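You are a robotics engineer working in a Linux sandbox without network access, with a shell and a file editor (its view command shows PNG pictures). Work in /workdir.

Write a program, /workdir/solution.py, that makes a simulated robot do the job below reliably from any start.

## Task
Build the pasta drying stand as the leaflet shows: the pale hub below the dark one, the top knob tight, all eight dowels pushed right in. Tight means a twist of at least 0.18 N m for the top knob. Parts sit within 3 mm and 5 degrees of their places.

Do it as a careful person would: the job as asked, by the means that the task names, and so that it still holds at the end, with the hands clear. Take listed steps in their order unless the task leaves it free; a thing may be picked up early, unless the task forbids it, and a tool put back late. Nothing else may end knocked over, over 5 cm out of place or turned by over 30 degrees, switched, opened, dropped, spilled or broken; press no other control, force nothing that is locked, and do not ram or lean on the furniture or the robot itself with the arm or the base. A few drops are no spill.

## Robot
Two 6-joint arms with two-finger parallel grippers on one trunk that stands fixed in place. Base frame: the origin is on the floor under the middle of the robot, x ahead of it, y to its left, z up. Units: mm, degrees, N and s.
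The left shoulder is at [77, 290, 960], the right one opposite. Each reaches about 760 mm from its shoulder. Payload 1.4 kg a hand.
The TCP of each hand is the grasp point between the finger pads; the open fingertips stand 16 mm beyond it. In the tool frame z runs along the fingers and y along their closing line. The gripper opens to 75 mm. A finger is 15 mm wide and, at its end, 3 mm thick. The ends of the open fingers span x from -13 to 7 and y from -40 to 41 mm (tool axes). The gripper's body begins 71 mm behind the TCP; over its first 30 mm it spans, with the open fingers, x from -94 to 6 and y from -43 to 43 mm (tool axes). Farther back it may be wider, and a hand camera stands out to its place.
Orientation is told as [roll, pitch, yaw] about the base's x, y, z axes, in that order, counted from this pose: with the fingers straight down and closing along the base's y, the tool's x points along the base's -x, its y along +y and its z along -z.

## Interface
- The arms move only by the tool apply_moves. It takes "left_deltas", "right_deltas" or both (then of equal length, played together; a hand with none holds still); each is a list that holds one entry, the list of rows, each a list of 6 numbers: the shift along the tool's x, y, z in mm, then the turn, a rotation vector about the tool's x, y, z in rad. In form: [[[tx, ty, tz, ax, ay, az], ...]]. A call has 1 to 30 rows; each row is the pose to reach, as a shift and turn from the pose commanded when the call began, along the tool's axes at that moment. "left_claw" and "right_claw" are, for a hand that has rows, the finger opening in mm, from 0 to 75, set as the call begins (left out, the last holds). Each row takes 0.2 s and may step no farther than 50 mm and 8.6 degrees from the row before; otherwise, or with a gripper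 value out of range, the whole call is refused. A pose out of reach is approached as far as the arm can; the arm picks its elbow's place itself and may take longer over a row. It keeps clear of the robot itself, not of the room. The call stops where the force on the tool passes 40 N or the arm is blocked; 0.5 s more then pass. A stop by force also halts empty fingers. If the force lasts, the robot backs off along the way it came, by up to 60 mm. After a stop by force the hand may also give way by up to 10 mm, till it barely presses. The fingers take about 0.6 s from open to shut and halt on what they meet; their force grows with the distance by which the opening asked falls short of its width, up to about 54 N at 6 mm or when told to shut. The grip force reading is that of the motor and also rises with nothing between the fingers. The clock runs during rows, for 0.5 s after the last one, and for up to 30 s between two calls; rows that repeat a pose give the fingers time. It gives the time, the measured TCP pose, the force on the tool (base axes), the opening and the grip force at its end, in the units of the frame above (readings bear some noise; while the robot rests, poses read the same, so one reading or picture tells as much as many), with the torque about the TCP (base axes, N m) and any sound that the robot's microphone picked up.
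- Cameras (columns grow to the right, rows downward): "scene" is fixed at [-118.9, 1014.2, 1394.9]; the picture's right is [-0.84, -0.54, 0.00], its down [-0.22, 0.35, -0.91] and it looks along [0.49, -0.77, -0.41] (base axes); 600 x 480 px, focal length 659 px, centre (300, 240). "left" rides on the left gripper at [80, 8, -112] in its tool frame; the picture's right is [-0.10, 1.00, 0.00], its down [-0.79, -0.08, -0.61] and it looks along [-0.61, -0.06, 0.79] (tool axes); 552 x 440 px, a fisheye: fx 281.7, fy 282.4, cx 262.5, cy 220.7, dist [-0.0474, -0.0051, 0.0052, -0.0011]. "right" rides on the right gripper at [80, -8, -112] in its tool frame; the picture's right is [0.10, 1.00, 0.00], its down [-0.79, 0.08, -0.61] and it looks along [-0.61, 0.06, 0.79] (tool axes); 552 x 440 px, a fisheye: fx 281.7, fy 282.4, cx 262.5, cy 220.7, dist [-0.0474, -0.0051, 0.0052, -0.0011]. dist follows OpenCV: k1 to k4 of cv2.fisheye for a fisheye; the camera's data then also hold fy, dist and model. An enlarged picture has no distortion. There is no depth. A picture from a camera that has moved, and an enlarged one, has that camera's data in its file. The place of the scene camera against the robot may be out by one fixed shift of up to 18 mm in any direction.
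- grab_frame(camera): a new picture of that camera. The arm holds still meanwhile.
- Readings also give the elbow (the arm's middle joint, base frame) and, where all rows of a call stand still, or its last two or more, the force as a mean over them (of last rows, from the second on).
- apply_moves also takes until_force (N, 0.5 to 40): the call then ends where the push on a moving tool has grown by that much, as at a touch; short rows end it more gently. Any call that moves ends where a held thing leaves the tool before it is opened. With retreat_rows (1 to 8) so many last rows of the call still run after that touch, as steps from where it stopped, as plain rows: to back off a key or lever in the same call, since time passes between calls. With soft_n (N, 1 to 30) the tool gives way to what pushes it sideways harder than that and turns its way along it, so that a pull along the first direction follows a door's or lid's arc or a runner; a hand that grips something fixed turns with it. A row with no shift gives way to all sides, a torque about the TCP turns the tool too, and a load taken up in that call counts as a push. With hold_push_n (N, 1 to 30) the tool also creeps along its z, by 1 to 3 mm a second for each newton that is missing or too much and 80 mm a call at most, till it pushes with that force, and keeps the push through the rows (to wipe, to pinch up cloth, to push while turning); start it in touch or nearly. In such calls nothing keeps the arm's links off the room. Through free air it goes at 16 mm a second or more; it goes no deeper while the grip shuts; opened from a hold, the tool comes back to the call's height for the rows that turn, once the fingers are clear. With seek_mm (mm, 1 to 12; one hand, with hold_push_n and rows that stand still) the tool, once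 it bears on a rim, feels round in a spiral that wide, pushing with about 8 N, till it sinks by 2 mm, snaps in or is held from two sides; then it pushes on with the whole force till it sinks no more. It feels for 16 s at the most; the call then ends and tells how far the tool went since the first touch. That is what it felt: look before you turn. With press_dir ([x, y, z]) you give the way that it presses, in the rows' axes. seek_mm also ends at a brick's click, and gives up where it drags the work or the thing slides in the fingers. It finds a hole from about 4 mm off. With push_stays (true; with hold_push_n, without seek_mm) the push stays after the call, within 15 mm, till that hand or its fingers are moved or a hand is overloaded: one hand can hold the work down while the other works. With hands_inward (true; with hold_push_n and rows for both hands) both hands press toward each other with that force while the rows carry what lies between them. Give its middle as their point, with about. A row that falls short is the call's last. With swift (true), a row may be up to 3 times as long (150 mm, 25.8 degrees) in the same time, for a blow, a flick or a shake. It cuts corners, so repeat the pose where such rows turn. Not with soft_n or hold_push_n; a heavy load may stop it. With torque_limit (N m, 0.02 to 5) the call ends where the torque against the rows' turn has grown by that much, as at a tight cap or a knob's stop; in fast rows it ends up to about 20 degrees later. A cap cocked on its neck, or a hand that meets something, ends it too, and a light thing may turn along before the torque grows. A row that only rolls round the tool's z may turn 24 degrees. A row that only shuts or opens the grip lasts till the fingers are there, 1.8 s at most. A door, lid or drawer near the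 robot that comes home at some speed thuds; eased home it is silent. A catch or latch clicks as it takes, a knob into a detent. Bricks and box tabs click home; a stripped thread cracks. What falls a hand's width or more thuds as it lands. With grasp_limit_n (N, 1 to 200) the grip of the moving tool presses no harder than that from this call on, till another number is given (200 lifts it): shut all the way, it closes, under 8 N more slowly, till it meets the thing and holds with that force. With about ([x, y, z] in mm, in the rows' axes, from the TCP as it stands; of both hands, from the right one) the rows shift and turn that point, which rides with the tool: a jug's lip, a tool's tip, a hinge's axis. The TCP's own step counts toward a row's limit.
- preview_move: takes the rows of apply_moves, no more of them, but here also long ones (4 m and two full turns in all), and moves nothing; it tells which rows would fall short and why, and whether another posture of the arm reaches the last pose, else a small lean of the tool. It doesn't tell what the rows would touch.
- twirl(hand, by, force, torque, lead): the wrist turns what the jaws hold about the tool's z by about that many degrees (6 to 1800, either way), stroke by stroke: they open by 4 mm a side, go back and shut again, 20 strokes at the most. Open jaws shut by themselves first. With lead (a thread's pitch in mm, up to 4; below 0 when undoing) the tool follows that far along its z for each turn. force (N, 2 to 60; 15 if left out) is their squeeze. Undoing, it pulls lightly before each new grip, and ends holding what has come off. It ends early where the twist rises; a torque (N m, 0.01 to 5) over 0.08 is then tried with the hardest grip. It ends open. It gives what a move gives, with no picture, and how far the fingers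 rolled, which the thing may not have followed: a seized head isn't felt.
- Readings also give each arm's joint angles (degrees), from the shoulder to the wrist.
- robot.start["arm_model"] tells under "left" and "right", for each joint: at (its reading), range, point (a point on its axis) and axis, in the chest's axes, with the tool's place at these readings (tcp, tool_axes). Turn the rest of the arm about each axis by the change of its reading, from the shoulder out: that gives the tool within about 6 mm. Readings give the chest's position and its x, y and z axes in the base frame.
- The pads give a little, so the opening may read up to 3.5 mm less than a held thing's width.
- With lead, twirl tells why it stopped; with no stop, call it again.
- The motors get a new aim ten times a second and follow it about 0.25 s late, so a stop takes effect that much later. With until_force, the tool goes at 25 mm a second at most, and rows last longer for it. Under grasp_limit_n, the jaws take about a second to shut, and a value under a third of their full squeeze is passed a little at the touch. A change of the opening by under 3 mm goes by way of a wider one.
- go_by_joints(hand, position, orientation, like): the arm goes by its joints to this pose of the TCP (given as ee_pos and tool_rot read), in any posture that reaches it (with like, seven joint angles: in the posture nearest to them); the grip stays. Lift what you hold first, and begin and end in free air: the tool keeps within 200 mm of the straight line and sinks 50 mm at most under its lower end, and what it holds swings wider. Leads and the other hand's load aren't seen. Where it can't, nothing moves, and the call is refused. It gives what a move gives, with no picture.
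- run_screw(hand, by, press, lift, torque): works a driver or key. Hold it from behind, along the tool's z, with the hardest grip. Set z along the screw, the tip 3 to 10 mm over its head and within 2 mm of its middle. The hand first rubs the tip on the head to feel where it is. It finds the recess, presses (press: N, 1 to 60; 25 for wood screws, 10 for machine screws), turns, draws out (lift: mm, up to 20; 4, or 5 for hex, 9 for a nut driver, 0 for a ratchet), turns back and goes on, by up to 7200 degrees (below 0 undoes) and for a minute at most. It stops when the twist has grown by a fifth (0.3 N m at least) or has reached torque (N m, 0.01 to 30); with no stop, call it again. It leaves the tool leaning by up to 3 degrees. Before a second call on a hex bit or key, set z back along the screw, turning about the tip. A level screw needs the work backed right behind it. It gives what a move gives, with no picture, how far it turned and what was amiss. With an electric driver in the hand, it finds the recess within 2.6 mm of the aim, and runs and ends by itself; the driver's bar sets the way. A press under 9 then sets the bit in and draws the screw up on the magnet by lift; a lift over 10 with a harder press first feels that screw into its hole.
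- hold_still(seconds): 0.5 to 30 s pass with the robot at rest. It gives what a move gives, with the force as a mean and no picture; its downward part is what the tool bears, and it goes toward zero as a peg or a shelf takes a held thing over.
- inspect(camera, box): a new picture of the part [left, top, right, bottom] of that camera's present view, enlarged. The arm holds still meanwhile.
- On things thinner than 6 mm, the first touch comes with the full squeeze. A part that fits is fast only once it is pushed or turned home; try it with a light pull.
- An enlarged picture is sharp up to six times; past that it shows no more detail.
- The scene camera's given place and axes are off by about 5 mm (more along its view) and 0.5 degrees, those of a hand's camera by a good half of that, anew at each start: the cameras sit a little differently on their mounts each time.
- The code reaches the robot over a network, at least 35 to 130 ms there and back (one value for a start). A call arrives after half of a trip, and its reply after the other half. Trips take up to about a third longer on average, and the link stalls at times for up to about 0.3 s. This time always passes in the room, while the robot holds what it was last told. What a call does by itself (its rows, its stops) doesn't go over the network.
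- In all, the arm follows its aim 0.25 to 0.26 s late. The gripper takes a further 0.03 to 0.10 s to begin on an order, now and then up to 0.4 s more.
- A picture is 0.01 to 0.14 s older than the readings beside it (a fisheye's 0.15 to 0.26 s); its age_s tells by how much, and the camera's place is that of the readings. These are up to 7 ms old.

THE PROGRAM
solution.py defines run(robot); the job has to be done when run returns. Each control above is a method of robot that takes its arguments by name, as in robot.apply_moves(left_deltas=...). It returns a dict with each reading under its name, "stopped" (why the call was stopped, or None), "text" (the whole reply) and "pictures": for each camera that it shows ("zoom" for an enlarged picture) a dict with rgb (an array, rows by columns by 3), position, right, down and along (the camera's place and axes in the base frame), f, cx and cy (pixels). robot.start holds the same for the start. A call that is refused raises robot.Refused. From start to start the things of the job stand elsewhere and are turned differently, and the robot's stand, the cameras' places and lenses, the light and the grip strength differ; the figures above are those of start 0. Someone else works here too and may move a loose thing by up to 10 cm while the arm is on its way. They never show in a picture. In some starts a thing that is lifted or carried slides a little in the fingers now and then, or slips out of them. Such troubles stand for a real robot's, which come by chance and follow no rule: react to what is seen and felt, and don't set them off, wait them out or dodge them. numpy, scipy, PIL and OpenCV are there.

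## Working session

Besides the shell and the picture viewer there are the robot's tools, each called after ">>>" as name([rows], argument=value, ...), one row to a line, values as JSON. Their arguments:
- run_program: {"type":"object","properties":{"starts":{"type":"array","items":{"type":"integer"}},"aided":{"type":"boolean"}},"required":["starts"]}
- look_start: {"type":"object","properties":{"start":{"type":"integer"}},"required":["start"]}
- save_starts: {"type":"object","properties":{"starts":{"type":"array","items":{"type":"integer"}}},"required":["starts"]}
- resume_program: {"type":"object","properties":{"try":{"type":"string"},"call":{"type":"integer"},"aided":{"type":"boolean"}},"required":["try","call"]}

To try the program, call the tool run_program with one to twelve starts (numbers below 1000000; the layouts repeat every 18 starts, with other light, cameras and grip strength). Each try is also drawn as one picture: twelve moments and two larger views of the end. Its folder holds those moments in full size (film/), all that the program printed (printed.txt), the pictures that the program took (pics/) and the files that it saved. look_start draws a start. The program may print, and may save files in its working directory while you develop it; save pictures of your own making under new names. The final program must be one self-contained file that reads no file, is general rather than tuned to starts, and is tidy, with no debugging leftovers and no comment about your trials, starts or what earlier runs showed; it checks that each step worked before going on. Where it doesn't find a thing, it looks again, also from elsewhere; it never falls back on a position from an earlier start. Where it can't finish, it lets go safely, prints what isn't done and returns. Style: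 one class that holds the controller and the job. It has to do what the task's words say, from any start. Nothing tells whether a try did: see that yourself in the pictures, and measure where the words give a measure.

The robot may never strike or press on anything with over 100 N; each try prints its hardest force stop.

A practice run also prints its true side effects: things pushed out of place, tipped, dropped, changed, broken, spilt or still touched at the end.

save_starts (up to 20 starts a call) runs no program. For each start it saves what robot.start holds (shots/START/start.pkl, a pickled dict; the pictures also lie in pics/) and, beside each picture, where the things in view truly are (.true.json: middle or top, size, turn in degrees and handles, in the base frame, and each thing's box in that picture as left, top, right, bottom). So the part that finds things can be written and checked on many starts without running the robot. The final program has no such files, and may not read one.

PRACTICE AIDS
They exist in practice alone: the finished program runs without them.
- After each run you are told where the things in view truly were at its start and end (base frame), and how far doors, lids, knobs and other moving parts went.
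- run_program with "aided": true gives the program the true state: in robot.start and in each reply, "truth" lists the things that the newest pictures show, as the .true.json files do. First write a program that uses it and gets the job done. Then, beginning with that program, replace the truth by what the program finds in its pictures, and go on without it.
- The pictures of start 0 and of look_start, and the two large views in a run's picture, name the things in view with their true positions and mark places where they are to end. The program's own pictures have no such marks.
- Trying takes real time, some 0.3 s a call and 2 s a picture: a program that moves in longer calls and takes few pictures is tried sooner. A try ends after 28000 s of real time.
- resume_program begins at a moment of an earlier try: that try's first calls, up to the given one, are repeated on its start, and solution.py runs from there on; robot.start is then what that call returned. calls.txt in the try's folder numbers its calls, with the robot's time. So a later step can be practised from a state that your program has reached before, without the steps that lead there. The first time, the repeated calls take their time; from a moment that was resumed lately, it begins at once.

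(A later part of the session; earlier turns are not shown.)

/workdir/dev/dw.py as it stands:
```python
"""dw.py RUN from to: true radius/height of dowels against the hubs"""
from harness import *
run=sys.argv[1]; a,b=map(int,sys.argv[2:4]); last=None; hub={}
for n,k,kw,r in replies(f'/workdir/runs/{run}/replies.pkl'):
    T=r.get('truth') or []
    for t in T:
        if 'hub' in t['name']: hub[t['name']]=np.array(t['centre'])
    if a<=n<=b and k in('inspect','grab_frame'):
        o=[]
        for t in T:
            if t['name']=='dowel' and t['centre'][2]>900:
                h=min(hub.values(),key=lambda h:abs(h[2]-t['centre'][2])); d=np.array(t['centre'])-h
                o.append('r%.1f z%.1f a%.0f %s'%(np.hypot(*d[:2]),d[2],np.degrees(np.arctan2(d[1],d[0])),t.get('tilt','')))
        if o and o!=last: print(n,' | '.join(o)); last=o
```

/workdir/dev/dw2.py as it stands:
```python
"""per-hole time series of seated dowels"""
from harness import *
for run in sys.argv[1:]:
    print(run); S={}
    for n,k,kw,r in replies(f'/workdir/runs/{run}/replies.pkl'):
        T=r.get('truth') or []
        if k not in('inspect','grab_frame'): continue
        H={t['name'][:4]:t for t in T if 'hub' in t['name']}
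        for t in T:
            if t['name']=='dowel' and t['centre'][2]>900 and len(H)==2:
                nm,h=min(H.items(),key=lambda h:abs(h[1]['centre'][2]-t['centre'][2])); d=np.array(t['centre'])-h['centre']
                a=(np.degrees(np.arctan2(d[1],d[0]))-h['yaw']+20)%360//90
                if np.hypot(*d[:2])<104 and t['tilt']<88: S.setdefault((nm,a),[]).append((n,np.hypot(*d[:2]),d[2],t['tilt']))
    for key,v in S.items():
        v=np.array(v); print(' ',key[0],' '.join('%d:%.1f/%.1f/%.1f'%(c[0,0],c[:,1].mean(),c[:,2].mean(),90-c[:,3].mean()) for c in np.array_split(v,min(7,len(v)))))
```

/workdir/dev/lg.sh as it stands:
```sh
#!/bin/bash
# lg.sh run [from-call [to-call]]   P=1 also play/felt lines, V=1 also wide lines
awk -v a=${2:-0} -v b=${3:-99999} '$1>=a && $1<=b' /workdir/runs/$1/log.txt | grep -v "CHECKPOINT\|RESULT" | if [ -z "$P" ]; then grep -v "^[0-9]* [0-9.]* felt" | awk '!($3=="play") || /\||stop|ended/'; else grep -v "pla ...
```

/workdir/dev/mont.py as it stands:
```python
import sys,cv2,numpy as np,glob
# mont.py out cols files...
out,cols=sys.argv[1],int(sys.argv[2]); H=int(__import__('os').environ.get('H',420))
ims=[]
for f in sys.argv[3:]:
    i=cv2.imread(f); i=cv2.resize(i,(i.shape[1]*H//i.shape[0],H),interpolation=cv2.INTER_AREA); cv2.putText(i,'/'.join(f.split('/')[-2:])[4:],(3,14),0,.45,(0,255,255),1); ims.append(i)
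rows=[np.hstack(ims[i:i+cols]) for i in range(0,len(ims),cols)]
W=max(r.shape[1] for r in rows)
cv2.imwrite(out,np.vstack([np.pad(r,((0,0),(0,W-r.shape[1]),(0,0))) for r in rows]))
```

```bash
cd /workdir; echo $PYTHONPATH; python3 dev/dw2.py 037_start3 037_start13 037_start16 037_start17; python3 dev/dw.py 037_start3 1200 1345 | cut -c1-260
```

```text
037_start3
037_start13
037_start16
  pale 771:91.8/-4.0/3.9 844:92.0/-4.8/4.0 918:92.4/-4.0/4.0 977:92.4/-4.8/4.0 1045:92.6/-5.0/4.0 1113:92.9/-5.0/4.0 1183:92.9/-5.0/4.0
  pale 829:92.1/-4.3/3.9 892:92.4/-5.0/4.0 952:92.9/-5.0/4.0 1008:92.9/-5.0/4.0 1065:92.6/-5.0/4.0 1128:93.0/-4.3/4.0 1195:93.2/-4.7/4.0
  pale 891:92.0/-4.8/3.8 946:92.5/-5.0/4.0 995:92.7/-5.0/4.0 1040:92.6/-5.0/4.0 1098:92.9/-5.0/4.0 1149:93.0/-5.0/4.0 1202:93.0/-5.0/4.0
  pale 946:91.3/-4.0/3.0 988:91.4/-4.0/3.5 1029:91.8/-4.2/4.0 1071:91.8/-4.9/4.0 1119:92.0/-5.0/4.0 1166:92.3/-5.0/4.0 1213:92.3/-5.0/4.0
  dark 1002:91.4/-4.4/3.6 1035:91.4/-5.0/4.0 1070:92.2/-4.4/4.0 1107:92.7/-4.1/4.0 1143:92.3/-5.0/4.0 1182:92.5/-5.0/4.0 1218:92.6/-5.0/4.0
  dark 1070:91.7/-4.5/3.8 1102:91.8/-5.0/4.0 1127:91.9/-4.8/4.0 1154:92.2/-5.0/4.0 1177:92.5/-5.0/4.0 1203:92.0/-5.0/4.0 1226:91.7/-5.0/4.0
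  dark 1133:91.8/-4.0/3.3 1154:91.7/-4.0/3.0 1170:91.7/-4.0/3.0 1188:91.8/-4.0/3.0 1203:92.6/-4.7/3.7 1221:93.0/-5.0/4.0 1233:93.0/-5.0/4.0
  dark 1202:91.7/-4.0/3.0 1213:92.1/-5.0/4.0 1218:92.1/-5.0/4.0 1225:92.1/-5.0/4.0 1230:92.1/-5.0/4.0 1238:92.1/-5.0/4.0 1242:92.1/-5.0/4.0
037_start17
1204 r93.4 z-5.0 a38 94 | r93.2 z-5.0 a128 94 | r93.6 z-5.0 a-139 94 | r92.5 z-5.0 a-51 94 | r92.8 z-5.0 a-97 94 | r94.6 z-6.0 a-7 94 | r96.5 z-7.0 a84 96
1209 r93.4 z-5.0 a38 94 | r92.6 z-5.0 a128 94 | r93.6 z-5.0 a-139 94 | r92.5 z-5.0 a-51 94 | r92.8 z-5.0 a-97 94 | r94.6 z-6.0 a-7 94 | r96.5 z-7.0 a84 96
1216 r93.4 z-5.0 a38 94 | r92.6 z-5.0 a128 94 | r93.6 z-5.0 a-139 94 | r92.5 z-5.0 a-51 94 | r92.8 z-5.0 a-97 94 | r94.6 z-6.0 a-7 94 | r96.5 z-8.0 a84 96
1221 r93.4 z-5.0 a38 94 | r92.6 z-5.0 a128 94 | r93.6 z-5.0 a-139 94 | r92.5 z-5.0 a-51 94 | r92.8 z-5.0 a-97 94 | r93.6 z-6.0 a-7 94 | r96.4 z-8.0 a85 96 | r140.9 z8.0 a173 90
1226 r92.6 z-5.0 a38 94 | r93.2 z-5.0 a128 94 | r94.4 z-5.0 a-140 94 | r91.8 z-5.0 a-52 94 | r92.8 z-5.0 a-97 94 | r93.6 z-6.0 a-7 94 | r97.4 z-8.0 a85 96 | r119.7 z-3.0 a174 89
1232 r92.6 z-5.0 a38 94 | r93.2 z-5.0 a128 94 | r94.4 z-5.0 a-140 94 | r92.5 z-5.0 a-51 94 | r92.8 z-5.0 a-97 94 | r93.6 z-6.0 a-7 94 | r97.4 z-9.0 a85 97 | r111.8 z-2.0 a173 90
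1238 r92.6 z-5.0 a38 94 | r93.2 z-5.0 a128 94 | r94.4 z-5.0 a-140 94 | r92.5 z-5.0 a-51 94 | r92.8 z-5.0 a-97 94 | r93.6 z-6.0 a-7 94 | r97.5 z-9.0 a84 97 | r110.7 z-1.0 a174 90
1243 r92.6 z-5.0 a38 94 | r93.2 z-5.0 a128 94 | r94.4 z-5.0 a-140 94 | r92.5 z-5.0 a-51 94 | r92.8 z-5.0 a-97 94 | r93.6 z-6.0 a-7 94 | r97.5 z-9.0 a84 97 | r111.5 z0.0 a174 90
1250 r93.4 z-5.0 a38 94 | r93.2 z-5.0 a128 94 | r94.4 z-5.0 a-140 94 | r92.6 z-5.0 a-52 94 | r92.8 z-5.0 a-97 94 | r93.8 z-6.0 a-7 94 | r97.5 z-10.0 a84 98 | r91.5 z1.0 a174 89
1257 r93.4 z-5.0 a38 94 | r92.6 z-5.0 a128 94 | r93.7 z-5.0 a-140 94 | r92.5 z-5.0 a-51 94 | r92.8 z-4.0 a-97 94 | r94.6 z-6.0 a-7 95 | r98.6 z-11.0 a84 98 | r91.4 z-4.0 a174 93
1258 r93.4 z-5.0 a38 94 | r92.6 z-5.0 a128 94 | r93.7 z-5.0 a-140 94 | r92.5 z-5.0 a-51 94 | r92.8 z-4.0 a-97 94 | r94.6 z-6.0 a-7 95 | r98.6 z-11.0 a84 98 | r91.4 z-4.0 a175 93
1268 r93.4 z-5.0 a38 94 | r93.2 z-5.0 a128 94 | r93.6 z-5.0 a-139 94 | r92.5 z-5.0 a-51 94 | r92.7 z-5.0 a-97 94 | r94.6 z-6.0 a-7 94 | r98.5 z-11.0 a84 99 | r91.3 z-5.0 a176 94
1309 r93.2 z-5.0 a-60 94 | r93.2 z-5.0 a30 94 | r93.5 z-5.0 a122 94 | r92.8 z-5.0 a-150 94 | r92.4 z-5.0 a164 94 | r94.1 z-6.0 a-105 94 | r99.2 z-13.0 a-15 100 | r91.4 z-5.0 a77 94
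1316 r93.4 z-5.0 a-159 94 | r93.4 z-5.0 a-69 94 | r93.6 z-5.0 a23 94 | r91.9 z-5.0 a112 94 | r92.2 z-5.0 a66 94 | r94.5 z-6.0 a157 94 | r99.5 z-15.0 a-112 101 | r92.5 z-5.0 a-22 94
1322 r93.4 z-5.0 a-159 94 | r93.4 z-5.0 a-69 94 | r93.6 z-5.0 a23 94 | r92.8 z-5.0 a112 94 | r92.2 z-5.0 a66 94 | r94.5 z-6.0 a157 95 | r99.9 z-17.0 a-113 103 | r91.5 z-4.0 a-22 93
1323 r93.4 z-5.0 a-159 94 | r93.4 z-5.0 a-69 94 | r93.6 z-5.0 a23 94 | r92.8 z-5.0 a112 94 | r92.2 z-5.0 a66 94 | r94.5 z-6.0 a157 95 | r99.9 z-18.0 a-113 103 | r91.5 z-4.0 a-22 93
1329 r93.4 z-5.0 a-159 94 | r93.4 z-5.0 a-69 94 | r93.6 z-5.0 a23 94 | r91.9 z-5.0 a112 94 | r93.1 z-5.0 a66 94 | r91.8 z0.0 a156 90 | r99.0 z-25.0 a-113 109 | r91.5 z-4.0 a-22 94
1330 r93.4 z-5.0 a-159 94 | r93.4 z-5.0 a-69 94 | r93.6 z-5.0 a23 94 | r91.9 z-5.0 a112 94 | r93.1 z-5.0 a66 94 | r91.8 z0.0 a156 90 | r97.7 z-28.0 a-113 111 | r91.5 z-4.0 a-22 94
1331 r93.4 z-5.0 a-159 94 | r93.4 z-5.0 a-69 94 | r93.6 z-5.0 a23 94 | r91.9 z-5.0 a112 94 | r93.1 z-5.0 a66 94 | r91.8 z0.0 a156 90 | r97.7 z-28.0 a-113 112 | r91.5 z-4.0 a-22 94
1336 r93.4 z-5.0 a-159 94 | r93.4 z-5.0 a-69 94 | r93.6 z-5.0 a23 94 | r91.9 z-5.0 a112 94 | r93.1 z-5.0 a66 94 | r92.7 z-5.0 a156 94 | r91.5 z-4.0 a-22 94
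```

```bash
cd /workdir; sed -i "s/t\['tilt'\]<88/abs(t['tilt']-90)>1.5/; s/90-c\[:,3\].mean()/abs(90-c[:,3].mean())/" dev/dw2.py; python3 dev/dw2.py 037_start3 037_start13 037_start17; P=1 W=150 bash dev/lg.sh 037_start3 1105 1125 | grep -v " look "; python3 dev/dw.py 037_start3 1105 1128 | rev | cut -d'|' -f1 | rev | paste -sd'|'
```

```text
037_start3
  pale 767:92.1/-4.5/3.6 941:92.4/-4.2/3.7 1123:93.1/-5.0/4.0 1309:93.5/-5.0/4.0 1465:94.2/-5.4/4.0 1602:94.3/-6.0/4.5 1732:94.8/-6.0/4.9
  pale 850:91.9/-4.8/4.0 1018:92.6/-5.0/4.0 1187:93.2/-5.0/4.0 1357:93.4/-5.0/4.0 1497:93.5/-5.0/4.0 1619:93.9/-5.0/4.0 1739:94.3/-5.0/4.0
  pale 946:92.8/-4.9/3.9 1098:93.6/-5.0/4.0 1259:93.6/-5.0/4.0 1396:91.9/-4.2/3.6 1524:91.7/-4.3/3.5 1636:92.2/-4.1/3.6 1748:92.3/-4.7/4.0
  pale 1015:91.9/-4.1/3.3 1162:92.4/-5.0/4.0 1303:92.1/-5.0/4.0 1438:92.6/-5.0/4.0 1548:93.1/-5.0/4.0 1653:93.2/-5.0/4.0 1756:93.7/-5.0/4.0
  dark 1070:91.9/-5.0/4.0 1216:92.7/-4.9/4.0 1350:92.4/-5.0/4.0 1461:92.8/-5.0/4.0 1564:93.6/-5.0/4.0 1666:93.4/-5.0/4.0 1768:93.4/-5.0/4.0
  dark 1123:94.0/-5.6/4.0 1258:93.2/-5.2/3.7 1380:92.1/-4.7/3.8 1493:92.3/-5.0/4.0 1583:92.4/-5.0/4.0 1677:92.9/-5.0/4.0 1775:92.7/-5.0/4.0
  dark 1187:96.3/-6.6/5.4 1216:96.8/-8.1/6.1 1233:97.5/-9.4/7.4 1257:98.5/-11.0/8.6 1277:98.5/-11.0/9.0 1294:98.8/-12.0/9.5 1317:99.1/-21.3/16.0
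  dark 1257:91.7/-4.7/3.9 1360:92.3/-4.8/4.0 1456:92.0/-4.4/3.4 1537:92.5/-4.7/3.7 1620:92.6/-4.6/3.7 1700:92.8/-4.3/3.5 1783:92.9/-5.0/4.0
037_start13
  pale 798:92.1/-4.2/3.3 898:92.5/-4.8/4.0 1004:92.7/-5.0/4.0 1102:92.8/-5.0/4.0 1198:93.0/-5.0/4.0 1308:93.4/-5.0/4.0 1396:92.7/-4.6/4.0
  pale 859:92.2/-4.4/3.5 959:92.2/-4.0/4.0 1049:92.6/-4.9/4.0 1141:92.8/-5.0/4.0 1234:93.0/-5.0/4.0 1323:93.4/-5.0/4.0 1408:93.4/-5.0/4.0
  pale 912:91.6/-4.0/3.1 1003:91.8/-4.0/3.1 1090:91.9/-4.0/3.2 1174:92.7/-4.1/4.0 1256:92.7/-4.7/3.8 1333:92.7/-5.0/4.0 1414:92.7/-5.0/4.0
  pale 965:92.0/-4.3/3.5 1043:91.8/-4.2/3.4 1125:92.1/-4.7/4.0 1197:92.2/-4.1/3.9 1281:92.5/-5.0/4.0 1350:92.8/-4.8/4.0 1421:92.7/-4.8/4.0
  dark 1153:91.7/-4.0/3.0 1198:91.5/-4.0/3.0 1255:91.8/-4.3/3.4 1309:91.5/-5.0/4.0 1350:92.1/-4.7/4.0 1400:92.4/-4.7/3.8 1453:92.4/-4.8/3.8
  dark 1196:91.9/-4.0/3.0 1245:91.7/-4.0/3.3 1297:92.4/-4.8/4.0 1329:92.3/-5.0/4.0 1372:92.3/-5.0/4.0 1413:92.3/-5.0/4.0 1460:92.4/-5.0/4.0
  dark 1280:92.2/-4.8/3.8 1313:91.4/-5.0/4.0 1334:91.4/-5.0/4.0 1371:92.5/-4.5/3.5 1401:92.3/-5.0/4.0 1442:92.4/-4.5/4.0 1473:92.3/-5.0/4.0
  dark 1378:91.8/-4.1/3.4 1396:91.8/-4.0/3.0 1409:91.8/-4.0/3.0 1433:91.8/-4.7/3.7 1452:91.8/-4.7/3.7 1472:91.8/-4.0/3.0 1485:91.8/-4.0/3.0
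037_start17
  pale 722:92.1/-3.9/3.1 799:92.1/-4.6/3.9 877:92.2/-4.0/3.4 942:92.3/-4.6/3.6 1012:92.4/-4.3/4.0 1082:92.9/-5.0/4.0 1154:93.2/-5.0/4.0
  pale 768:92.5/-4.6/3.9 837:92.1/-4.7/4.0 906:92.6/-5.0/4.0 965:92.6/-4.7/4.0 1032:92.4/-4.4/3.7 1096:92.6/-5.0/4.0 1162:92.4/-5.0/4.0
  pale 837:92.0/-4.7/3.9 899:92.1/-5.0/4.0 947:92.4/-4.4/4.0 1005:92.7/-4.8/4.0 1054:92.3/-4.5/4.0 1112:93.0/-4.8/4.0 1169:92.6/-5.0/4.0
  pale 905:92.0/-4.0/3.0 946:91.5/-4.0/3.1 995:92.4/-4.6/4.0 1039:92.4/-5.0/4.0 1090:92.6/-4.6/4.0 1136:93.0/-4.7/4.0 1177:93.2/-4.9/4.0
  dark 964:91.9/-4.5/3.8 1005:92.2/-5.0/4.0 1039:92.4/-5.0/4.0 1077:91.9/-5.0/4.0 1112:92.5/-5.0/4.0 1153:92.6/-5.0/4.0 1190:93.1/-5.0/4.0
  dark 1060:92.3/-4.7/3.7 1090:92.2/-5.0/4.0 1111:91.9/-5.0/4.0 1136:92.2/-5.0/4.0 1158:92.2/-5.0/4.0 1186:92.2/-5.0/4.0 1202:92.2/-5.0/4.0
  dark 1118:91.7/-4.5/3.5 1136:91.7/-5.0/4.0 1153:91.7/-5.0/4.0 1168:91.9/-5.0/4.0 1186:91.7/-5.0/4.0 1198:91.7/-5.0/4.0 1207:91.7/-5.0/4.0
  dark 1175:91.2/-4.0/3.0 1186:92.4/-4.0/3.0 1191:92.4/-4.0/3.0 1198:92.4/-4.0/3.0 1203:92.4/-4.0/3.0 1210:92.4/-4.0/3.0 1214:92.4/-4.0/3.0
1105 SEEN [1.1 -0.7 4.6 0.2 -0.0 0.1] foot [407.4 -14.4]
1110 SEEN [0.3 -0.4 4.5 0.2 0.0 0.2] foot [407.4 -14.5]
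1111 play l 9 F [0. -1. -1.] w 8.7 at [279.9 -30.7 1015.6] | stops so far: 1, the hardest at 40 N
1111 felt [0.1 -1.0 -4.3 -0.5 0.0 -0.0]
1112 play l 7 F [-2. 0. -3.] w 8.7 at [286.1 -29.9 1015.5] | stops so far: 1, the hardest at 40 N
1112 felt [0.1 -1. -10.6 -0.6 0.1 0.3]
1113 play l 5 F [-1. 0. -3.] w 8.7 at [290.9 -29.2 1015.] | stops so far: 1, the hardest at 40 N
1113 felt [0.2 -0.8 -15.4 -0.6 0.3 0.2]
1114 play l 9 F [-0. -2. -0.] w 8.7 at [292.2 -28.9 1015.] | stops so far: 1, the hardest at 40 N
1114 felt [0.4 -0.2 -16.8 -0.2 0.2 -0.0]
1118 SEEN [-0.0 0.1 -17.0 -0.3 0.0 0.3] foot [407.3 -14.3]
1119 play l 2 {'left_claw': 26.7} F [-0. 0. 0.] w 26.9 at [292.7 -29. 1015.6] | stops so far: 1, the hardest at 40 N
1120 play r 2 F [4. 2. 5.] w 32.4 at [409.4 -14. 1069.6] | stops so far: 1, the hardest at 40 N
1121 play l 4 F [0. 0. -1.] w 26.9 at [268.1 -4.7 1038.4] | stops so far: 1, the hardest at 40 N
1125 SEEN [-0.8 0.0 -16. -0.2 4.5 0.0] foot [407.4 -14.2]
1125 SITS [-0.0 0.0 0.3 -0.2 0.8 0.0]
1125 DONE add_dowel dark cpu 194 02:04
1125 face [inf inf inf 3.6 2.4 2.2 2.1 1.9 1.9 1.9 2.1 2.1 2.1 2.1 2.2 2.2 2.3 2.3 2.3 2.3 2.4 3.0 5.1 inf]
bash: rev: command not found
bash: rev: command not found
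Exception ignored on flushing sys.stdout:
BrokenPipeError: [Errno 32] Broken pipe
```

```bash
cd /workdir; P=1 W=150 bash dev/lg.sh 037_start3 1168 1189 | grep -v " look "; python3 dev/dw.py 037_start3 1168 1195 | awk '{print $1, $(NF-3), $(NF-2), $(NF-1), $NF}'; ls runs/037_start3/z11[78]*
```

```text
1169 SEEN [0.2 -2.0 4.4 -0.2 0.1 0.0] foot [411.9 -16.1]
1173 SEEN [-0.7 -1.1 5.0 -0.0 0.2 0.3] foot [411.9 -16.1]
1175 SEEN [-0.7 -1.1 5.0 -0.0 0.3 0.3] foot [411.9 -16.1]
1176 play l 9 F [-1. -0. -1.] w 8.4 at [293.4 -12.3 1015.8] | stops so far: 1, the hardest at 40 N
1176 felt [0.0 -2.0 -3.9 -0.6 0.2 -0.0]
1177 play l 7 F [-2. -1. -2.] w 8.4 at [302. -12.7 1016.2] | stops so far: 1, the hardest at 40 N
1177 felt [-0.2 -2.2 -12.5 -1.1 0.1 0.0]
1178 play l 9 F [-1. 1. -1.] w 8.4 at [307. -11.9 1016.1] | stops so far: 1, the hardest at 40 N
1178 felt [0. -1.7 -17.4 -0.3 0.0 0.0]
1182 SEEN [-0.1 -0.1 -16.8 -0.3 -0.0 0.1] foot [411.8 -15.8]
1183 play l 2 {'left_claw': 26.4} F [-1. 0. -1.] w 26.7 at [306. -12.8 1016.5] | stops so far: 1, the hardest at 40 N
1184 play r 2 F [2. 1. 2.] w 32.6 at [412.4 -17.4 1068.7] | stops so far: 1, the hardest at 40 N
1185 play l 4 F [-0. -1. -0.] w 26.7 at [285.5 16.1 1040.] | stops so far: 1, the hardest at 40 N
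1189 SEEN [-0.4 0.5 -17.1 -0.5 4.7 0.0] foot [412.3 -15.7]
1189 SITS [0.3 0.5 -0.7 -0.5 1.0 0.0]
1189 DONE add_dowel dark cpu 208 02:07
1189 face [inf inf inf 2.6 2.2 2.0 2.0 1.9 1.9 2.0 2.1 2.1 2.1 2.1 2.5 3.0 inf inf inf inf inf inf inf inf]
1168 r112.0 z0.0 a-179 90
1172 r113.0 z1.0 a-179 90
1175 r113.0 z1.0 a-179 90
1180 r92.0 z0.0 a-178 90
1187 r96.0 z-6.0 a-178 95
runs/037_start3/z117.jpg
runs/037_start3/z1173.jpg
runs/037_start3/z1175.jpg
runs/037_start3/z1180.jpg
runs/037_start3/z1182.jpg
runs/037_start3/z1187.jpg
runs/037_start3/z1189.jpg
```

```bash
cd /workdir; python3 dev/dw.py 037_start3 1110 1128 | awk '{print $1, $(NF-3), $(NF-2), $(NF-1), $NF}'; grep -E "^11(8[0-9]) " runs/037_start3/log.txt | grep -E "wide|look" | cut -c1-330; H=420 python3 dev/mont.py v/a.jpg 1 runs/037_start3/z1182.jpg runs/037_start3/z1189.jpg runs/037_start3/z1298.jpg
```

```text
1110 r111.6 z0.0 a-170 90
1116 r91.4 z0.0 a-170 90
1123 r94.4 z-5.0 a-170 94
1125 r94.4 z-5.0 a-170 94
1180 1702.6 wide l:spa95 l:foo98 l:blo95 l:pal98 l:dow81 l:dow94 l:dow82 l:dis89 l:pos84 l:cro86 l:dow97 l:dow89 MISSED dowel rod
1182 1702.6 look l:dow98 l:spa89 l:pal97 l:dow100 l:dow100 l:dis57 r:dow97 r:dar97 r:spa92 r:foo100 r:kno96 r:pal96 r:dow100 r:dow82 r:dow99 r:dis99 r:pos67 r:cro98 r:dow100 r:dow99
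1187 1709.5 wide l:spa100 l:foo97 l:kno60 l:blo93 l:pal94 l:dar98 l:dow96 l:dow83 l:dow95 l:dis80 l:pos82 l:cro92 l:dow95 l:dow93 MISSED rod dowel
1189 1709.5 look l:dow93 l:dar96 l:spa100 l:foo100 l:kno81 l:pal96 l:dow99 l:dow92 l:dow98 l:dis97 l:pos100 l:dow100 r:dar98 r:kno94 r:dis100 r:dow100 MISSED rod
```

View /workdir/v/a.jpg

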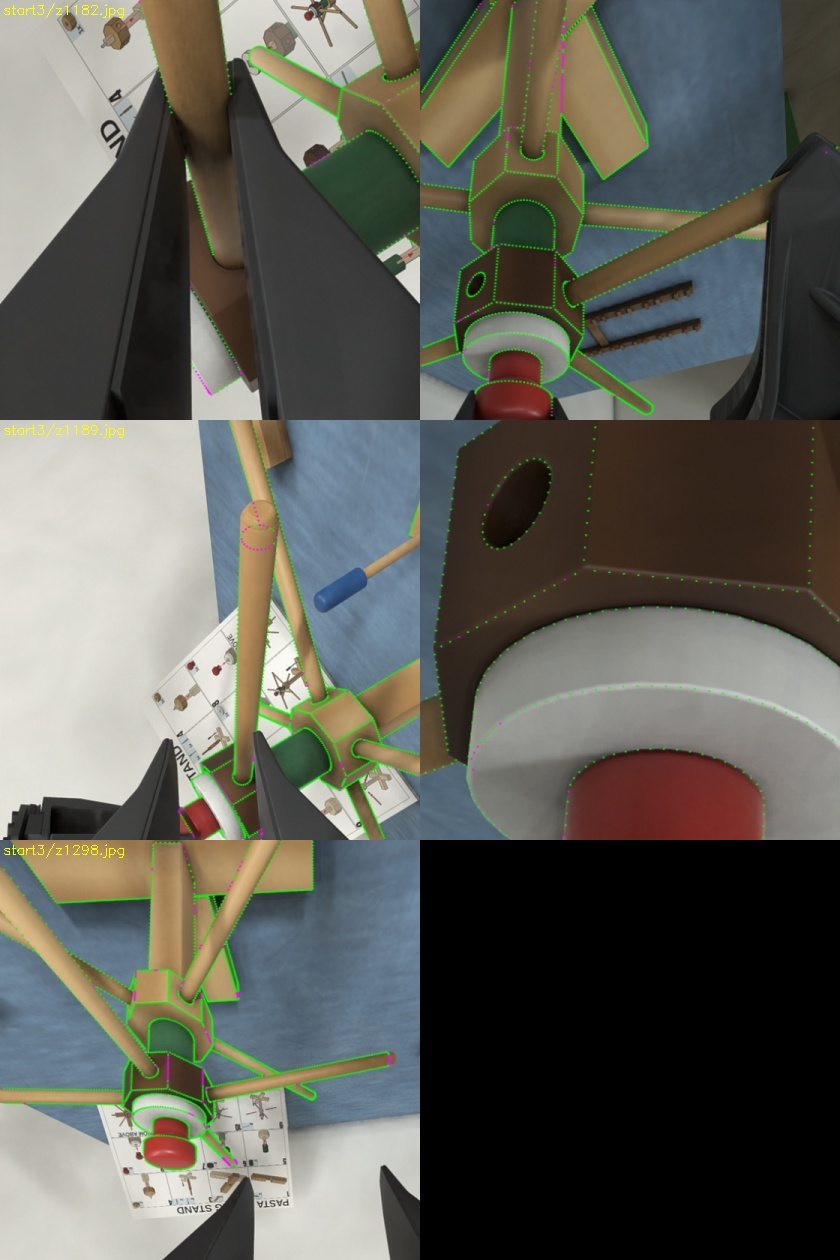

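```bash
cd /workdir; cat src/c_vision.py
```

```text
from b_shapes import *


# ---------------------------------------------------------------- what is known of the scene

SEARCH_ORDER = ["knob", "spacer", "disc", "dark", "post", "foot", "cross", "pale", "block", "rod", "dowel", "finger+",
                "finger-"]


class Body:
    """A frame that rides on its parent."""

    def __init__(self, name, local=EYE, parent=None):
        self.name, self.shape, self.local, self.parent, self.slot = name, SHAPES.get(name), local, parent, None
        self.out = 0.0  # how far it was last seen to stand out of its seat

    @property
    def world(self):
        return self.local if self.parent is None else self.parent.world @ self.local

    def chain(self):
        return [self] + (self.parent.chain() if self.parent else [])

    def slopes(self):
        return np.eye(6)

    def nudge(self, step):
        self.local = self.local @ untwist(step)


class Arm(Body):
    """The frame of a tool: where the motors say it is, put right by what the cameras have taught."""
    # Joint offsets, give under load, passing play, place of the arm's foot, place of the tool.
    DOUBT = np.r_[0.5, 0.6, 0.5, 2.4, 1.8, 3.5, 0.1, 0.1, 0.15, 0.4, 0.4, 0.4, [0.13] * 6, spread(2.0, 0.15), spread(0.6, 0.25)]
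    PLAY = slice(12, 18)

    def __init__(self, hand):
        super().__init__(hand)
        self.errors, self.joints, self.reading, self.command = np.zeros(len(self.DOUBT)), None, EYE, EYE
        self.camera, self.held, self.gains, self.balanced = Body("camera", parent=self), None, np.ones(3), False
        self.fingers = [Body(name, parent=self) for name in ("finger+", "finger-")]
        self.parts = self.fingers + [Body("palm", parent=self)]
        self.root, self.drag = shift(60, -300 * SIDE[hand], 900), np.ones((2, 6))
        self.in_step, self.gripping, self.dead_ends = False, False, 0
        self.rest = self.outlook(270, 380, 990, 0, 10)

    def outlook(self, x, y, z, yaw, tilt):
        """Joint angles for a place and a heading that are counted toward the arm's own side."""
        side = -SIDE[self.name]
        return inverse(self.name, shift(x, side * y, z) @ pointing(side * yaw, tilt))

    def first_doubt(self):
        """The readings are set up to give the tool's place, though not its turn, in the middle of the workspace."""
        q, mixing = inverse(self.name, self.root @ shift(320) @ DOWN), np.eye(len(self.DOUBT))
        drift = DOWN[:3, :3] @ joint_slopes(self.name, q)[:3]
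        mixing[18:21, :12] = -np.hstack([drift, drift * joint_loads(self.name, q)])
        return mixing * self.DOUBT

    def true_pose(self, q):
        offset, give, play, foot, tool = self.errors.reshape(5, 6)
        fading = np.exp(-np.abs(q - self.joints).max(-1, keepdims=True) / 25)
        bent = forward(self.name, q + offset + give * joint_loads(self.name, q) + play * fading)
        return self.root @ untwist(foot) @ inv(self.root) @ bent @ untwist(tool)

    def joints_for(self, tool):
        """The motors' angles that truly bring the tool to a pose."""
        q = inverse(self.name, tool)
        q = np.where(np.isnan(q), inverse(self.name, tool @ inv(self.local) @ self.reading), q)
        for _ in range(3):
            q = inverse(self.name, tool @ inv(self.true_pose(q)) @ forward(self.name, q))
        return q

    def slopes(self):
        joints = joint_slopes(self.name, self.joints)
        return np.hstack([joints, joints * joint_loads(self.name, self.joints), joints,
                          adjoint(inv(self.local) @ self.root), np.eye(6)])

    def nudge(self, step):
        self.errors = self.errors + step
        self.local = self.true_pose(self.joints) @ inv(forward(self.name, self.joints)) @ self.reading


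class Belief:
    """A Kalman filter over the arms' errors and the poses of cameras and things."""

    def __init__(self):
        self.members, self.cov = [], np.zeros((0, 0))

    def enlist(self, body, doubt):
        body.slot = slice(len(self.cov), len(self.cov) + len(doubt))
        self.members.append(body)
        self.cov = block_diag(self.cov, doubt @ doubt.T if np.ndim(doubt) > 1 else np.diag(np.square(doubt)))
        return body

    def save(self):
        return self.cov.copy(), [(body, dict(vars(body))) for body in self.members]

    def load(self, saved):
        self.cov, self.members = saved[0].copy(), [body for body, _ in saved[1]]
        for body, fields in saved[1]:
            vars(body).update(fields)

    def slopes(self, body, seen_from=None):
        """How a body moves in its own axes, against the room or another body, with each entry of the state."""
        slopes, back = np.zeros((6, len(self.cov))), inv(body.world)
        for frames, sign in ((body.chain(), 1), (seen_from.chain() if seen_from else [], -1)):
            for frame in frames:
                if frame.slot:
                    slopes[:, frame.slot] += sign * adjoint(back @ frame.world) @ frame.slopes()
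        return slopes

    def doubt(self, body, seen_from=None, at=EYE):
        """Standard deviations (mm and degrees) of a frame on a body."""
        slopes = adjoint(inv(at)) @ self.slopes(body, seen_from)
        return np.sqrt(np.abs(np.diag(slopes @ self.cov @ slopes.T))) / spread(1, 1)

    def loosen(self, body, doubt, at=EYE):
        slopes = adjoint(at) * doubt
        self.cov[body.slot, body.slot] += slopes @ slopes.T

    def reset(self, body, parent, local, doubt):
        body.parent, body.local = parent, local
        self.cov[body.slot], self.cov[:, body.slot] = 0.0, 0.0
        self.loosen(body, doubt)

    def hang(self, body, parent):
        """Lets a body ride on another one from now on."""
        change = np.eye(len(self.cov))
        change[body.slot] = self.slopes(body, parent)
        self.cov = change @ self.cov @ change.T
        body.parent, body.local = parent, inv(parent.world) @ body.world if parent else body.world

    def unsettle(self, arm, degrees):
        play = np.arange(len(self.cov))[arm.slot][Arm.PLAY]
        self.cov[play, play] += np.square(degrees)

    def follow(self, arm, reading, joints):
        """Takes in a new reading of an arm; the farther it went, the less is known of its play."""
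        moved = 99.0 if arm.joints is None else np.abs(joints - arm.joints).max()
        fading, play = np.exp(-moved / 25), np.arange(len(self.cov))[arm.slot][Arm.PLAY]
        self.cov[play] *= fading
        self.cov[:, play] *= fading
        self.unsettle(arm, np.hypot(np.sqrt(1 - fading ** 2) * Arm.DOUBT[Arm.PLAY], min(moved / 0.3, 1) * 0.07))
        step = np.zeros(len(arm.errors))
        step[Arm.PLAY] = (fading - 1) * arm.errors[Arm.PLAY]
        arm.reading, arm.joints = reading, joints
        arm.nudge(step)

    def nudge(self, step):
        for body in self.members:
            if step[body.slot].any():
                body.nudge(step[body.slot])

    def tell(self, body, parent, local, doubt):
        """Takes in that a body stands at a pose against another one."""
        slopes = self.slopes(body, parent)
        off = twist(inv(body.world) @ (parent.world if parent else EYE) @ local)
        gain = np.linalg.solve(slopes @ self.cov @ slopes.T + np.diag(np.square(doubt)), slopes @ self.cov).T
        self.nudge(gain @ off)
        self.cov = self.cov - gain @ slopes @ self.cov

    def align(self, pairs, blockers):
        """Searches each view for its body's patch of colour in turn; each find narrows the search for the next."""
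        cov = self.cov
        for view, body in sorted(pairs, key=lambda pair: SEARCH_ORDER.index(pair[1].name)):
            points, _, side, colour, kind = view.edges(body, blockers, 150)
            points, side, colour = points[kind == 0], side[kind == 0], colour[kind == 0]
            if len(points) < 10:
                continue
            middle = points.mean(0)
            to_middle = adjoint(inv(view.camera.world @ shift(*middle)) @ body.world)[:3]
            slopes = view.slopes(middle[None])[0] @ to_middle @ self.slopes(body, view.camera)
            expected = slopes @ cov @ slopes.T
            if found := view.best_shift(points, side, colour, expected):
                gain = cov @ slopes.T @ np.linalg.inv(expected + found[1])
                self.nudge(gain @ found[0])
                cov = cov - gain @ slopes @ cov

    def fit(self, pairs, blockers, reaches):
        """Moves the belief until the edges of the bodies lie on those in their views. Gives the Sightings."""
        total, sightings, gain = np.zeros(len(self.cov)), [], None
        for reach in reaches:
            sightings = [s for view, body in pairs if (s := Sighting(view, body, blockers, reach)).count > 5]
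            if not sightings:
                return []
            slopes = np.vstack([self.slopes(s.body, s.view.camera) for s in sightings])
            prior = slopes @ self.cov @ slopes.T + block_diag(*[s.slack() for s in sightings])
            now = moved = slopes @ total
            for width in (4, 3, 2, 2, 2):
                normal, pull = zip(*(s.equations(m, width) for s, m in zip(sightings, (moved - now).reshape(-1, 6))))
                normal = block_diag(*normal)
                gain = np.linalg.inv(np.eye(len(prior)) + normal @ prior)
                force = gain @ (np.concatenate(pull) + normal @ now)
                moved = prior @ force
            step = self.cov @ slopes.T @ force - total
            self.nudge(step)
            total += step
        cross = self.cov @ slopes.T
        self.cov = self.cov - cross @ gain @ normal @ cross.T
        self.cov = (self.cov + self.cov.T) / 2
        return sightings


class Sighting:
    """How far the edges in one view lie from where a body's edges are expected."""

    def __init__(self, view, body, blockers, reach):
        self.view, self.body, self.edges = view, body, view.edges(body, blockers)
        points, self.kind, self.count = self.edges[0], self.edges[4], len(self.edges[0])
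        if self.count > 5:
            self.offset, self.weight, normal, self.scale, self.plain = view.measure(self.edges, reach)
            self.slopes = np.c_[normal, np.cross(points, normal)] @ adjoint(inv(view.camera.world) @ body.world)
            self.noise = np.hypot(np.hypot(0.12, 0.35 / self.scale), reach / 8)

    def equations(self, moved, width):
        self.left = self.offset - self.slopes @ moved
        weight = self.weight / (1 + (self.left / (width * self.noise)) ** 2) ** 2 / (12 * self.noise ** 2)
        return (self.slopes.T * weight) @ self.slopes, (self.slopes.T * weight) @ self.offset

    def slack(self):
        """What lens and shape leave open however many edge points are measured."""
        middle = inv(self.body.world) @ self.view.camera.world @ shift(*self.edges[0].mean(0))
        slopes = adjoint(middle) * spread(np.hypot(0.05, 0.15 / np.median(self.scale)), 0.06)
        return slopes @ slopes.T

    def met(self):
        return (np.abs(self.left) < np.hypot(0.35, 0.8 / self.scale)) & (self.weight > 0.1)

    def share(self, kind=0):
        return self.met()[self.kind == kind].sum() / max((self.kind == kind).sum(), 1)

    def mark(self):
        """How well the body is borne out; an edge that is not seen against its own colour does not count against it."""
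        weakest = self.weakest((self.kind == 0) & (self.met() | ~self.plain))
        return min(self.share() - 0.2 * (self.body.name in BARS), weakest + 0.1)

    def weakest(self, outline):
        """The share of an outline that is met on its least met side."""
        normal, met = self.slopes[outline, :3], self.met()[outline]
        ray = unit(carry(inv(self.body.world) @ self.view.camera.world, [0, 0, 0]))
        normal = unit(normal - dot(normal, ray)[:, None] * ray)
        slack = np.eye(3) * 0.7 + np.outer(ray, ray) * len(normal)
        return np.linalg.eigvals(np.linalg.solve(normal.T @ normal + slack, normal[met].T @ normal[met] + slack)).real.min()


# ---------------------------------------------------------------- pictures

CELL = 3.0
MAP_X, MAP_Y = np.arange(130, 880, CELL), np.arange(-690, 690, CELL)


def camera_pose(picture):
    u, _, v = np.linalg.svd(np.c_[picture["right"], picture["down"], picture["along"]])
    return pose(u @ v, picture["position"])


class View:
    """One picture, taken by the camera that the body `camera` stands for."""

    def __init__(self, picture, camera, gains=np.ones(3)):
        self.camera, self.picture = camera, picture
        self.focal = np.array([picture["f"], picture.get("fy", picture["f"])])
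        self.centre = np.array([picture["cx"], picture["cy"]]) - 0.5
        self.dist = picture.get("dist") if picture.get("model") == "fisheye" else None
        self.levels = [cv2.GaussianBlur((picture["rgb"] * gains).astype(np.float32), (0, 0), 0.7)]
        self.size = np.array(picture["rgb"].shape[1::-1])

    def project(self, points):
        """Pixels of points given in the camera's axes."""
        if self.dist is None:
            return points[:, :2] / np.maximum(points[:, 2:], 1.0) * self.focal + self.centre
        r = np.maximum(np.hypot(points[:, 0], points[:, 1]), 1e-9)
        off_axis = np.arctan2(r, points[:, 2])
        bent = off_axis * np.polyval(np.r_[self.dist[::-1], 1], np.minimum(off_axis, 1.4) ** 2)
        return points[:, :2] * (bent / r)[:, None] * self.focal + self.centre

    def slopes(self, points):
        here = self.project(points)
        return np.stack([self.project(points + 0.01 * e) - here for e in np.eye(3)], -1) / 0.01

    def pixels(self, world_points):
        return self.project(carry(inv(self.camera.world), world_points))

    def contains(self, pixels, border=2.0):
        inside = ((pixels > border) & (pixels < self.size - 1 - border)).all(-1)
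        if self.dist is not None:
            inside &= np.linalg.norm((pixels - self.centre) / self.focal, axis=-1) < 0.98
        return inside

    def level(self, level):
        while len(self.levels) <= level:
            self.levels.append(cv2.pyrDown(self.levels[-1]))
        return self.levels[level]

    def sample(self, pixels, level=0):
        return cv2.remap(self.level(level), (pixels / 2 ** level).astype(np.float32), None, cv2.INTER_LINEAR,
                         borderMode=cv2.BORDER_REPLICATE)

    def from_above(self, height):
        """The picture laid out on the map of the table at a height, and where it has something to show."""
        pixels = self.pixels(np.transpose(grid(MAP_X, MAP_Y, height))).reshape(len(MAP_X), len(MAP_Y), 2)
        return self.sample(pixels), self.contains(pixels)

    def white_balance(self):
        """Gains that give the table its known colour, or None if too little of it shows."""
        rgb, inside = self.from_above(TABLE)
        rgb = rgb[inside & (rgb[..., 2] > 1.1 * rgb[..., 0]) & (rgb[..., 2] > 45)]
        if len(rgb) < 500:
            return None
        return TABLE_RGB / np.median(rgb, 0)

    def edges(self, body, blockers, limit=500):
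        """The body's edge points that the view should show, in the camera's axes."""
        to_camera = inv(self.camera.world) @ body.world
        eye = inv(to_camera)[:3, 3]
        points, tangent, side, colour, kind = body.shape.outline(eye)
        seen = carry(to_camera, points)
        sharp = np.linalg.norm(seen, axis=1) < self.focal[0] * (1.8 if body.name == "dowel" else 2.6)
        keep = np.flatnonzero((seen[:, 2] > 20) & sharp & self.contains(self.project(seen)))
        keep = keep[(np.arange(len(keep)) % (len(keep) // limit + 1) == 0) | (kind[keep] == 2)]
        lifted = points + unit(eye - points) * 0.6 + side * 0.15
        for other in [body] + [b for b in blockers if b is not body]:
            if len(keep):
                m = inv(other.world) @ body.world
                keep = keep[~other.shape.hides(carry(m, lifted[keep]), carry(m, eye))]
        turn = to_camera[:3, :3].T
        return seen[keep], tangent[keep] @ turn, side[keep] @ turn, colour[keep], kind[keep]

    def measure(self, edges, reach):
        """Looks across each edge point for the edge in the picture, within about `reach` mm.

        Gives how far off it lies (mm), its weight, the direction of that offset, the pixels per mm and whether
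        both sides have the body's colour."""
        points, tangent, side, colour, kind = edges
        here, slopes, crease = self.project(points), self.slopes(points), kind == 1
        along = unit(np.einsum("nij,nj->ni", slopes, tangent))
        across = np.c_[-along[:, 1], along[:, 0]]
        gradient = np.einsum("ni,nij->nj", across, slopes)
        flip = np.where(dot(gradient, side) < 0, -1, 1)[:, None]
        across, gradient = across * flip, gradient * flip
        scale = np.linalg.norm(gradient, axis=1)
        stride = max(np.median(scale) * reach / 9, 0.7)
        level = int(np.clip(np.log2(stride / 0.9), 0, 4))
        steps = np.arange(-14, 15) * stride
        line = here[:, None] + steps[:, None] * across[:, None]
        profile = sum(self.sample(line + along[:, None] * k * 1.5 * 2 ** level, level) for k in (-1, 0, 1)) / 3
        rise = np.linalg.norm(profile[:, 2:] - profile[:, :-2], axis=2)
        contrast = rise / (profile[:, 1:-1].mean(2) + 20)
        before, mid, after = rise[:, 1:-3], rise[:, 2:-2], rise[:, 3:-1]
        peak = (mid >= before) & (mid > after) & self.contains(line[:, 3:-3])
        bend = np.minimum(before + after - 2 * mid, -1e-6)
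        offset = (steps[3:-3] + stride * np.clip((before - after) / (2 * bend), -0.5, 0.5)) / scale[:, None]
        like, deep = (likeness(rgb, colour[:, None]) for rgb in (
            profile, self.sample(line[:, :-6] - (1.6 * scale[:, None] * across)[:, None], level)))
        inner = np.max([like[:, :-6], like[:, 1:-5], 0.5 * deep], 0)
        inner = np.where(crease[:, None], inner * np.maximum(like[:, 6:], like[:, 5:-1]), inner)
        strength = np.sqrt(np.clip((contrast[:, 2:-2] - 0.03) / 0.2, 0, 1)) * inner * peak
        span = np.maximum(reach, 2.5 / scale)
        best = np.arange(len(points)), (strength * np.exp(-(offset / span[:, None]) ** 2 * 1.5)).argmax(1)
        plain = np.minimum(like[:, 10:13].max(1), like[:, 17:21].mean(1)) > 0.4
        return offset[best], strength[best] * np.where(crease, 0.5, 1), gradient / scale[:, None], scale, plain

    def on_table(self, body, blockers):
        """The share of a body's outline that has the table behind it."""
        points, _, side, _, kind = self.edges(body, blockers)
        if not (kind == 0).any():
            return 0.0
        outside = self.project((points + side * (2 + points[:, 2:] / 150))[kind == 0])
        return np.mean(likeness(self.sample(outside[:, None]), INDEX["table"]) > 0.2)

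    def bare(self, body, blockers):
        """Whether the table shows where a body should be."""
        points, eye = carry(body.world, body.shape.balls[:, :3]), self.camera.world[:3, 3]
        for other in blockers:
            if other is not body and len(points):
                back = inv(other.world)
                points = points[~other.shape.hides(carry(back, points), carry(back, eye))]
        pixels = self.pixels(points)
        pixels = pixels[self.contains(pixels)]
        return len(pixels) > 0 and np.mean(likeness(self.sample(pixels[:, None]), INDEX["table"]) > 0.3) > 0.6

    def best_shift(self, points, side, colour, expected):
        """The shift in pixels, and its covariance, that lays an outline round its colours; None if none is needed or found."""
        here = self.project(points)
        outward = self.project(points + side) - here
        scale = np.median(np.linalg.norm(outward, axis=1))
        reach = 3.5 * np.sqrt(np.linalg.eigvalsh(expected).max())
        if reach < 3 * scale:
            return None
        level = int(np.clip(np.log2(min(reach / 14, 2.5 * scale)), 0, 4))
        picture, span = self.level(level), min(int(reach / 2 ** level) + 3, 90)
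        score = np.zeros((2 * span + 1,) * 2, np.float32)
        for c in np.unique(colour):
            patch = cv2.copyMakeBorder(likeness(picture, c).astype(np.float32), *[span] * 4, cv2.BORDER_REPLICATE)
            for sign in (1, -1):
                at = np.rint(here / 2 ** level - sign * unit(outward) * max(1.5, 2 * scale / 2 ** level))[colour == c]
                for x, y in np.clip(at.astype(int), 0, np.array(picture.shape[1::-1]) - 1):
                    score += sign / len(points) * patch[y:y + 2 * span + 1, x:x + 2 * span + 1]
        shifts = np.transpose(grid(*[np.arange(-span, span + 1)] * 2))[:, ::-1] * 2.0 ** level
        floor = np.eye(2) * (4 ** level + scale ** 2)
        odds = 25 * score.ravel() - 0.25 * dot(shifts @ np.linalg.inv(expected + floor), shifts)
        if odds.max() < 25 * 0.33:
            return None
        weights = np.exp(odds - odds.max())
        return np.average(shifts, 0, weights), 2 * np.cov(shifts.T, aweights=weights, bias=True) + floor

    def spot(self, shape, rest, hidden):
        """Scores and places on the table where a shape in a resting pose would explain a patch of its colours.

        What shows in the hidden cells of the map speaks neither for nor against a place."""
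        patch = np.min([np.max([likeness(rgb, INDEX[colour]) for colour in rest.colours], 0) * inside
                        for rgb, inside in map(self.from_above, TABLE + np.array(rest.heights))], 0).astype(np.float32)
        patch[hidden] = 0
        if (patch > 0.3).sum() < 15:
            return []
        size = int(np.linalg.norm(carry(rest.pose, np.vstack(shape.corners))[:, :2], axis=1).max() / CELL) + 5
        x, y, width, height = cv2.boundingRect(cv2.dilate((patch > 0.3).astype(np.uint8), np.ones((size, size))))
        patch, hidden = (cells[y:y + height, x:x + width].astype(np.float32) for cells in (patch, hidden))
        scores, yaws = [], np.arange(0, rest.symmetry, 5) - rest.symmetry // 2
        for yaw in yaws:
            inside = footprint(shape, rot("z", yaw) @ rest.pose, (2 * size + 1,) * 2, [-size * CELL] * 2)
            ring = cv2.dilate(inside, np.ones((7, 7))) - cv2.dilate(inside, np.ones((3, 3)))
            scores.append(sum(cv2.filter2D(cells, -1, kernel, borderType=cv2.BORDER_CONSTANT) for cells, kernel in (
                (patch, inside / inside.sum() - ring / ring.sum()), (hidden, 0.25 * inside / inside.sum()))))
        best, turn, found = np.max(scores, 0), np.argmax(scores, 0), []
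        while len(found) < 3 and best.max() > 0.45:
            i, j = np.unravel_index(best.argmax(), best.shape)
            found.append((best.max(), shift(MAP_X[i + y], MAP_Y[j + x], TABLE) @ rot("z", yaws[turn[i, j]]) @ rest.pose))
            taken = footprint(shape, found[-1][1], best.shape, [MAP_X[y], MAP_Y[x]])
            best[cv2.dilate(taken, np.ones((9, 9))) > 0] = 0
        return found

    def shadow(self, body, height):
        """The cells of the map at a height that a body hides."""
        eye = self.camera.world[:3, 3]
        rays = [carry(body.world, corners) - eye for corners in body.shape.corners]
        return paint([eye + ray * (eye[2] - TABLE - height) / np.maximum(-ray[:, 2:], 15) for ray in rays])


def paint(solids, size=(len(MAP_X), len(MAP_Y)), origin=(MAP_X[0], MAP_Y[0])):
    """The cells of a map that lie under convex solids, each given by its corners."""
    cells = np.zeros(size, np.float32)
    for corners in solids:
        outline = (corners[:, :2] - origin)[:, ::-1] / CELL
        cv2.fillConvexPoly(cells, cv2.convexHull(np.rint(outline * 16).astype(np.int32)), 1.0, shift=4)
    return cells


def footprint(shape, at, *window):
    return paint([carry(at, corners) for corners in shape.corners], *window)
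```

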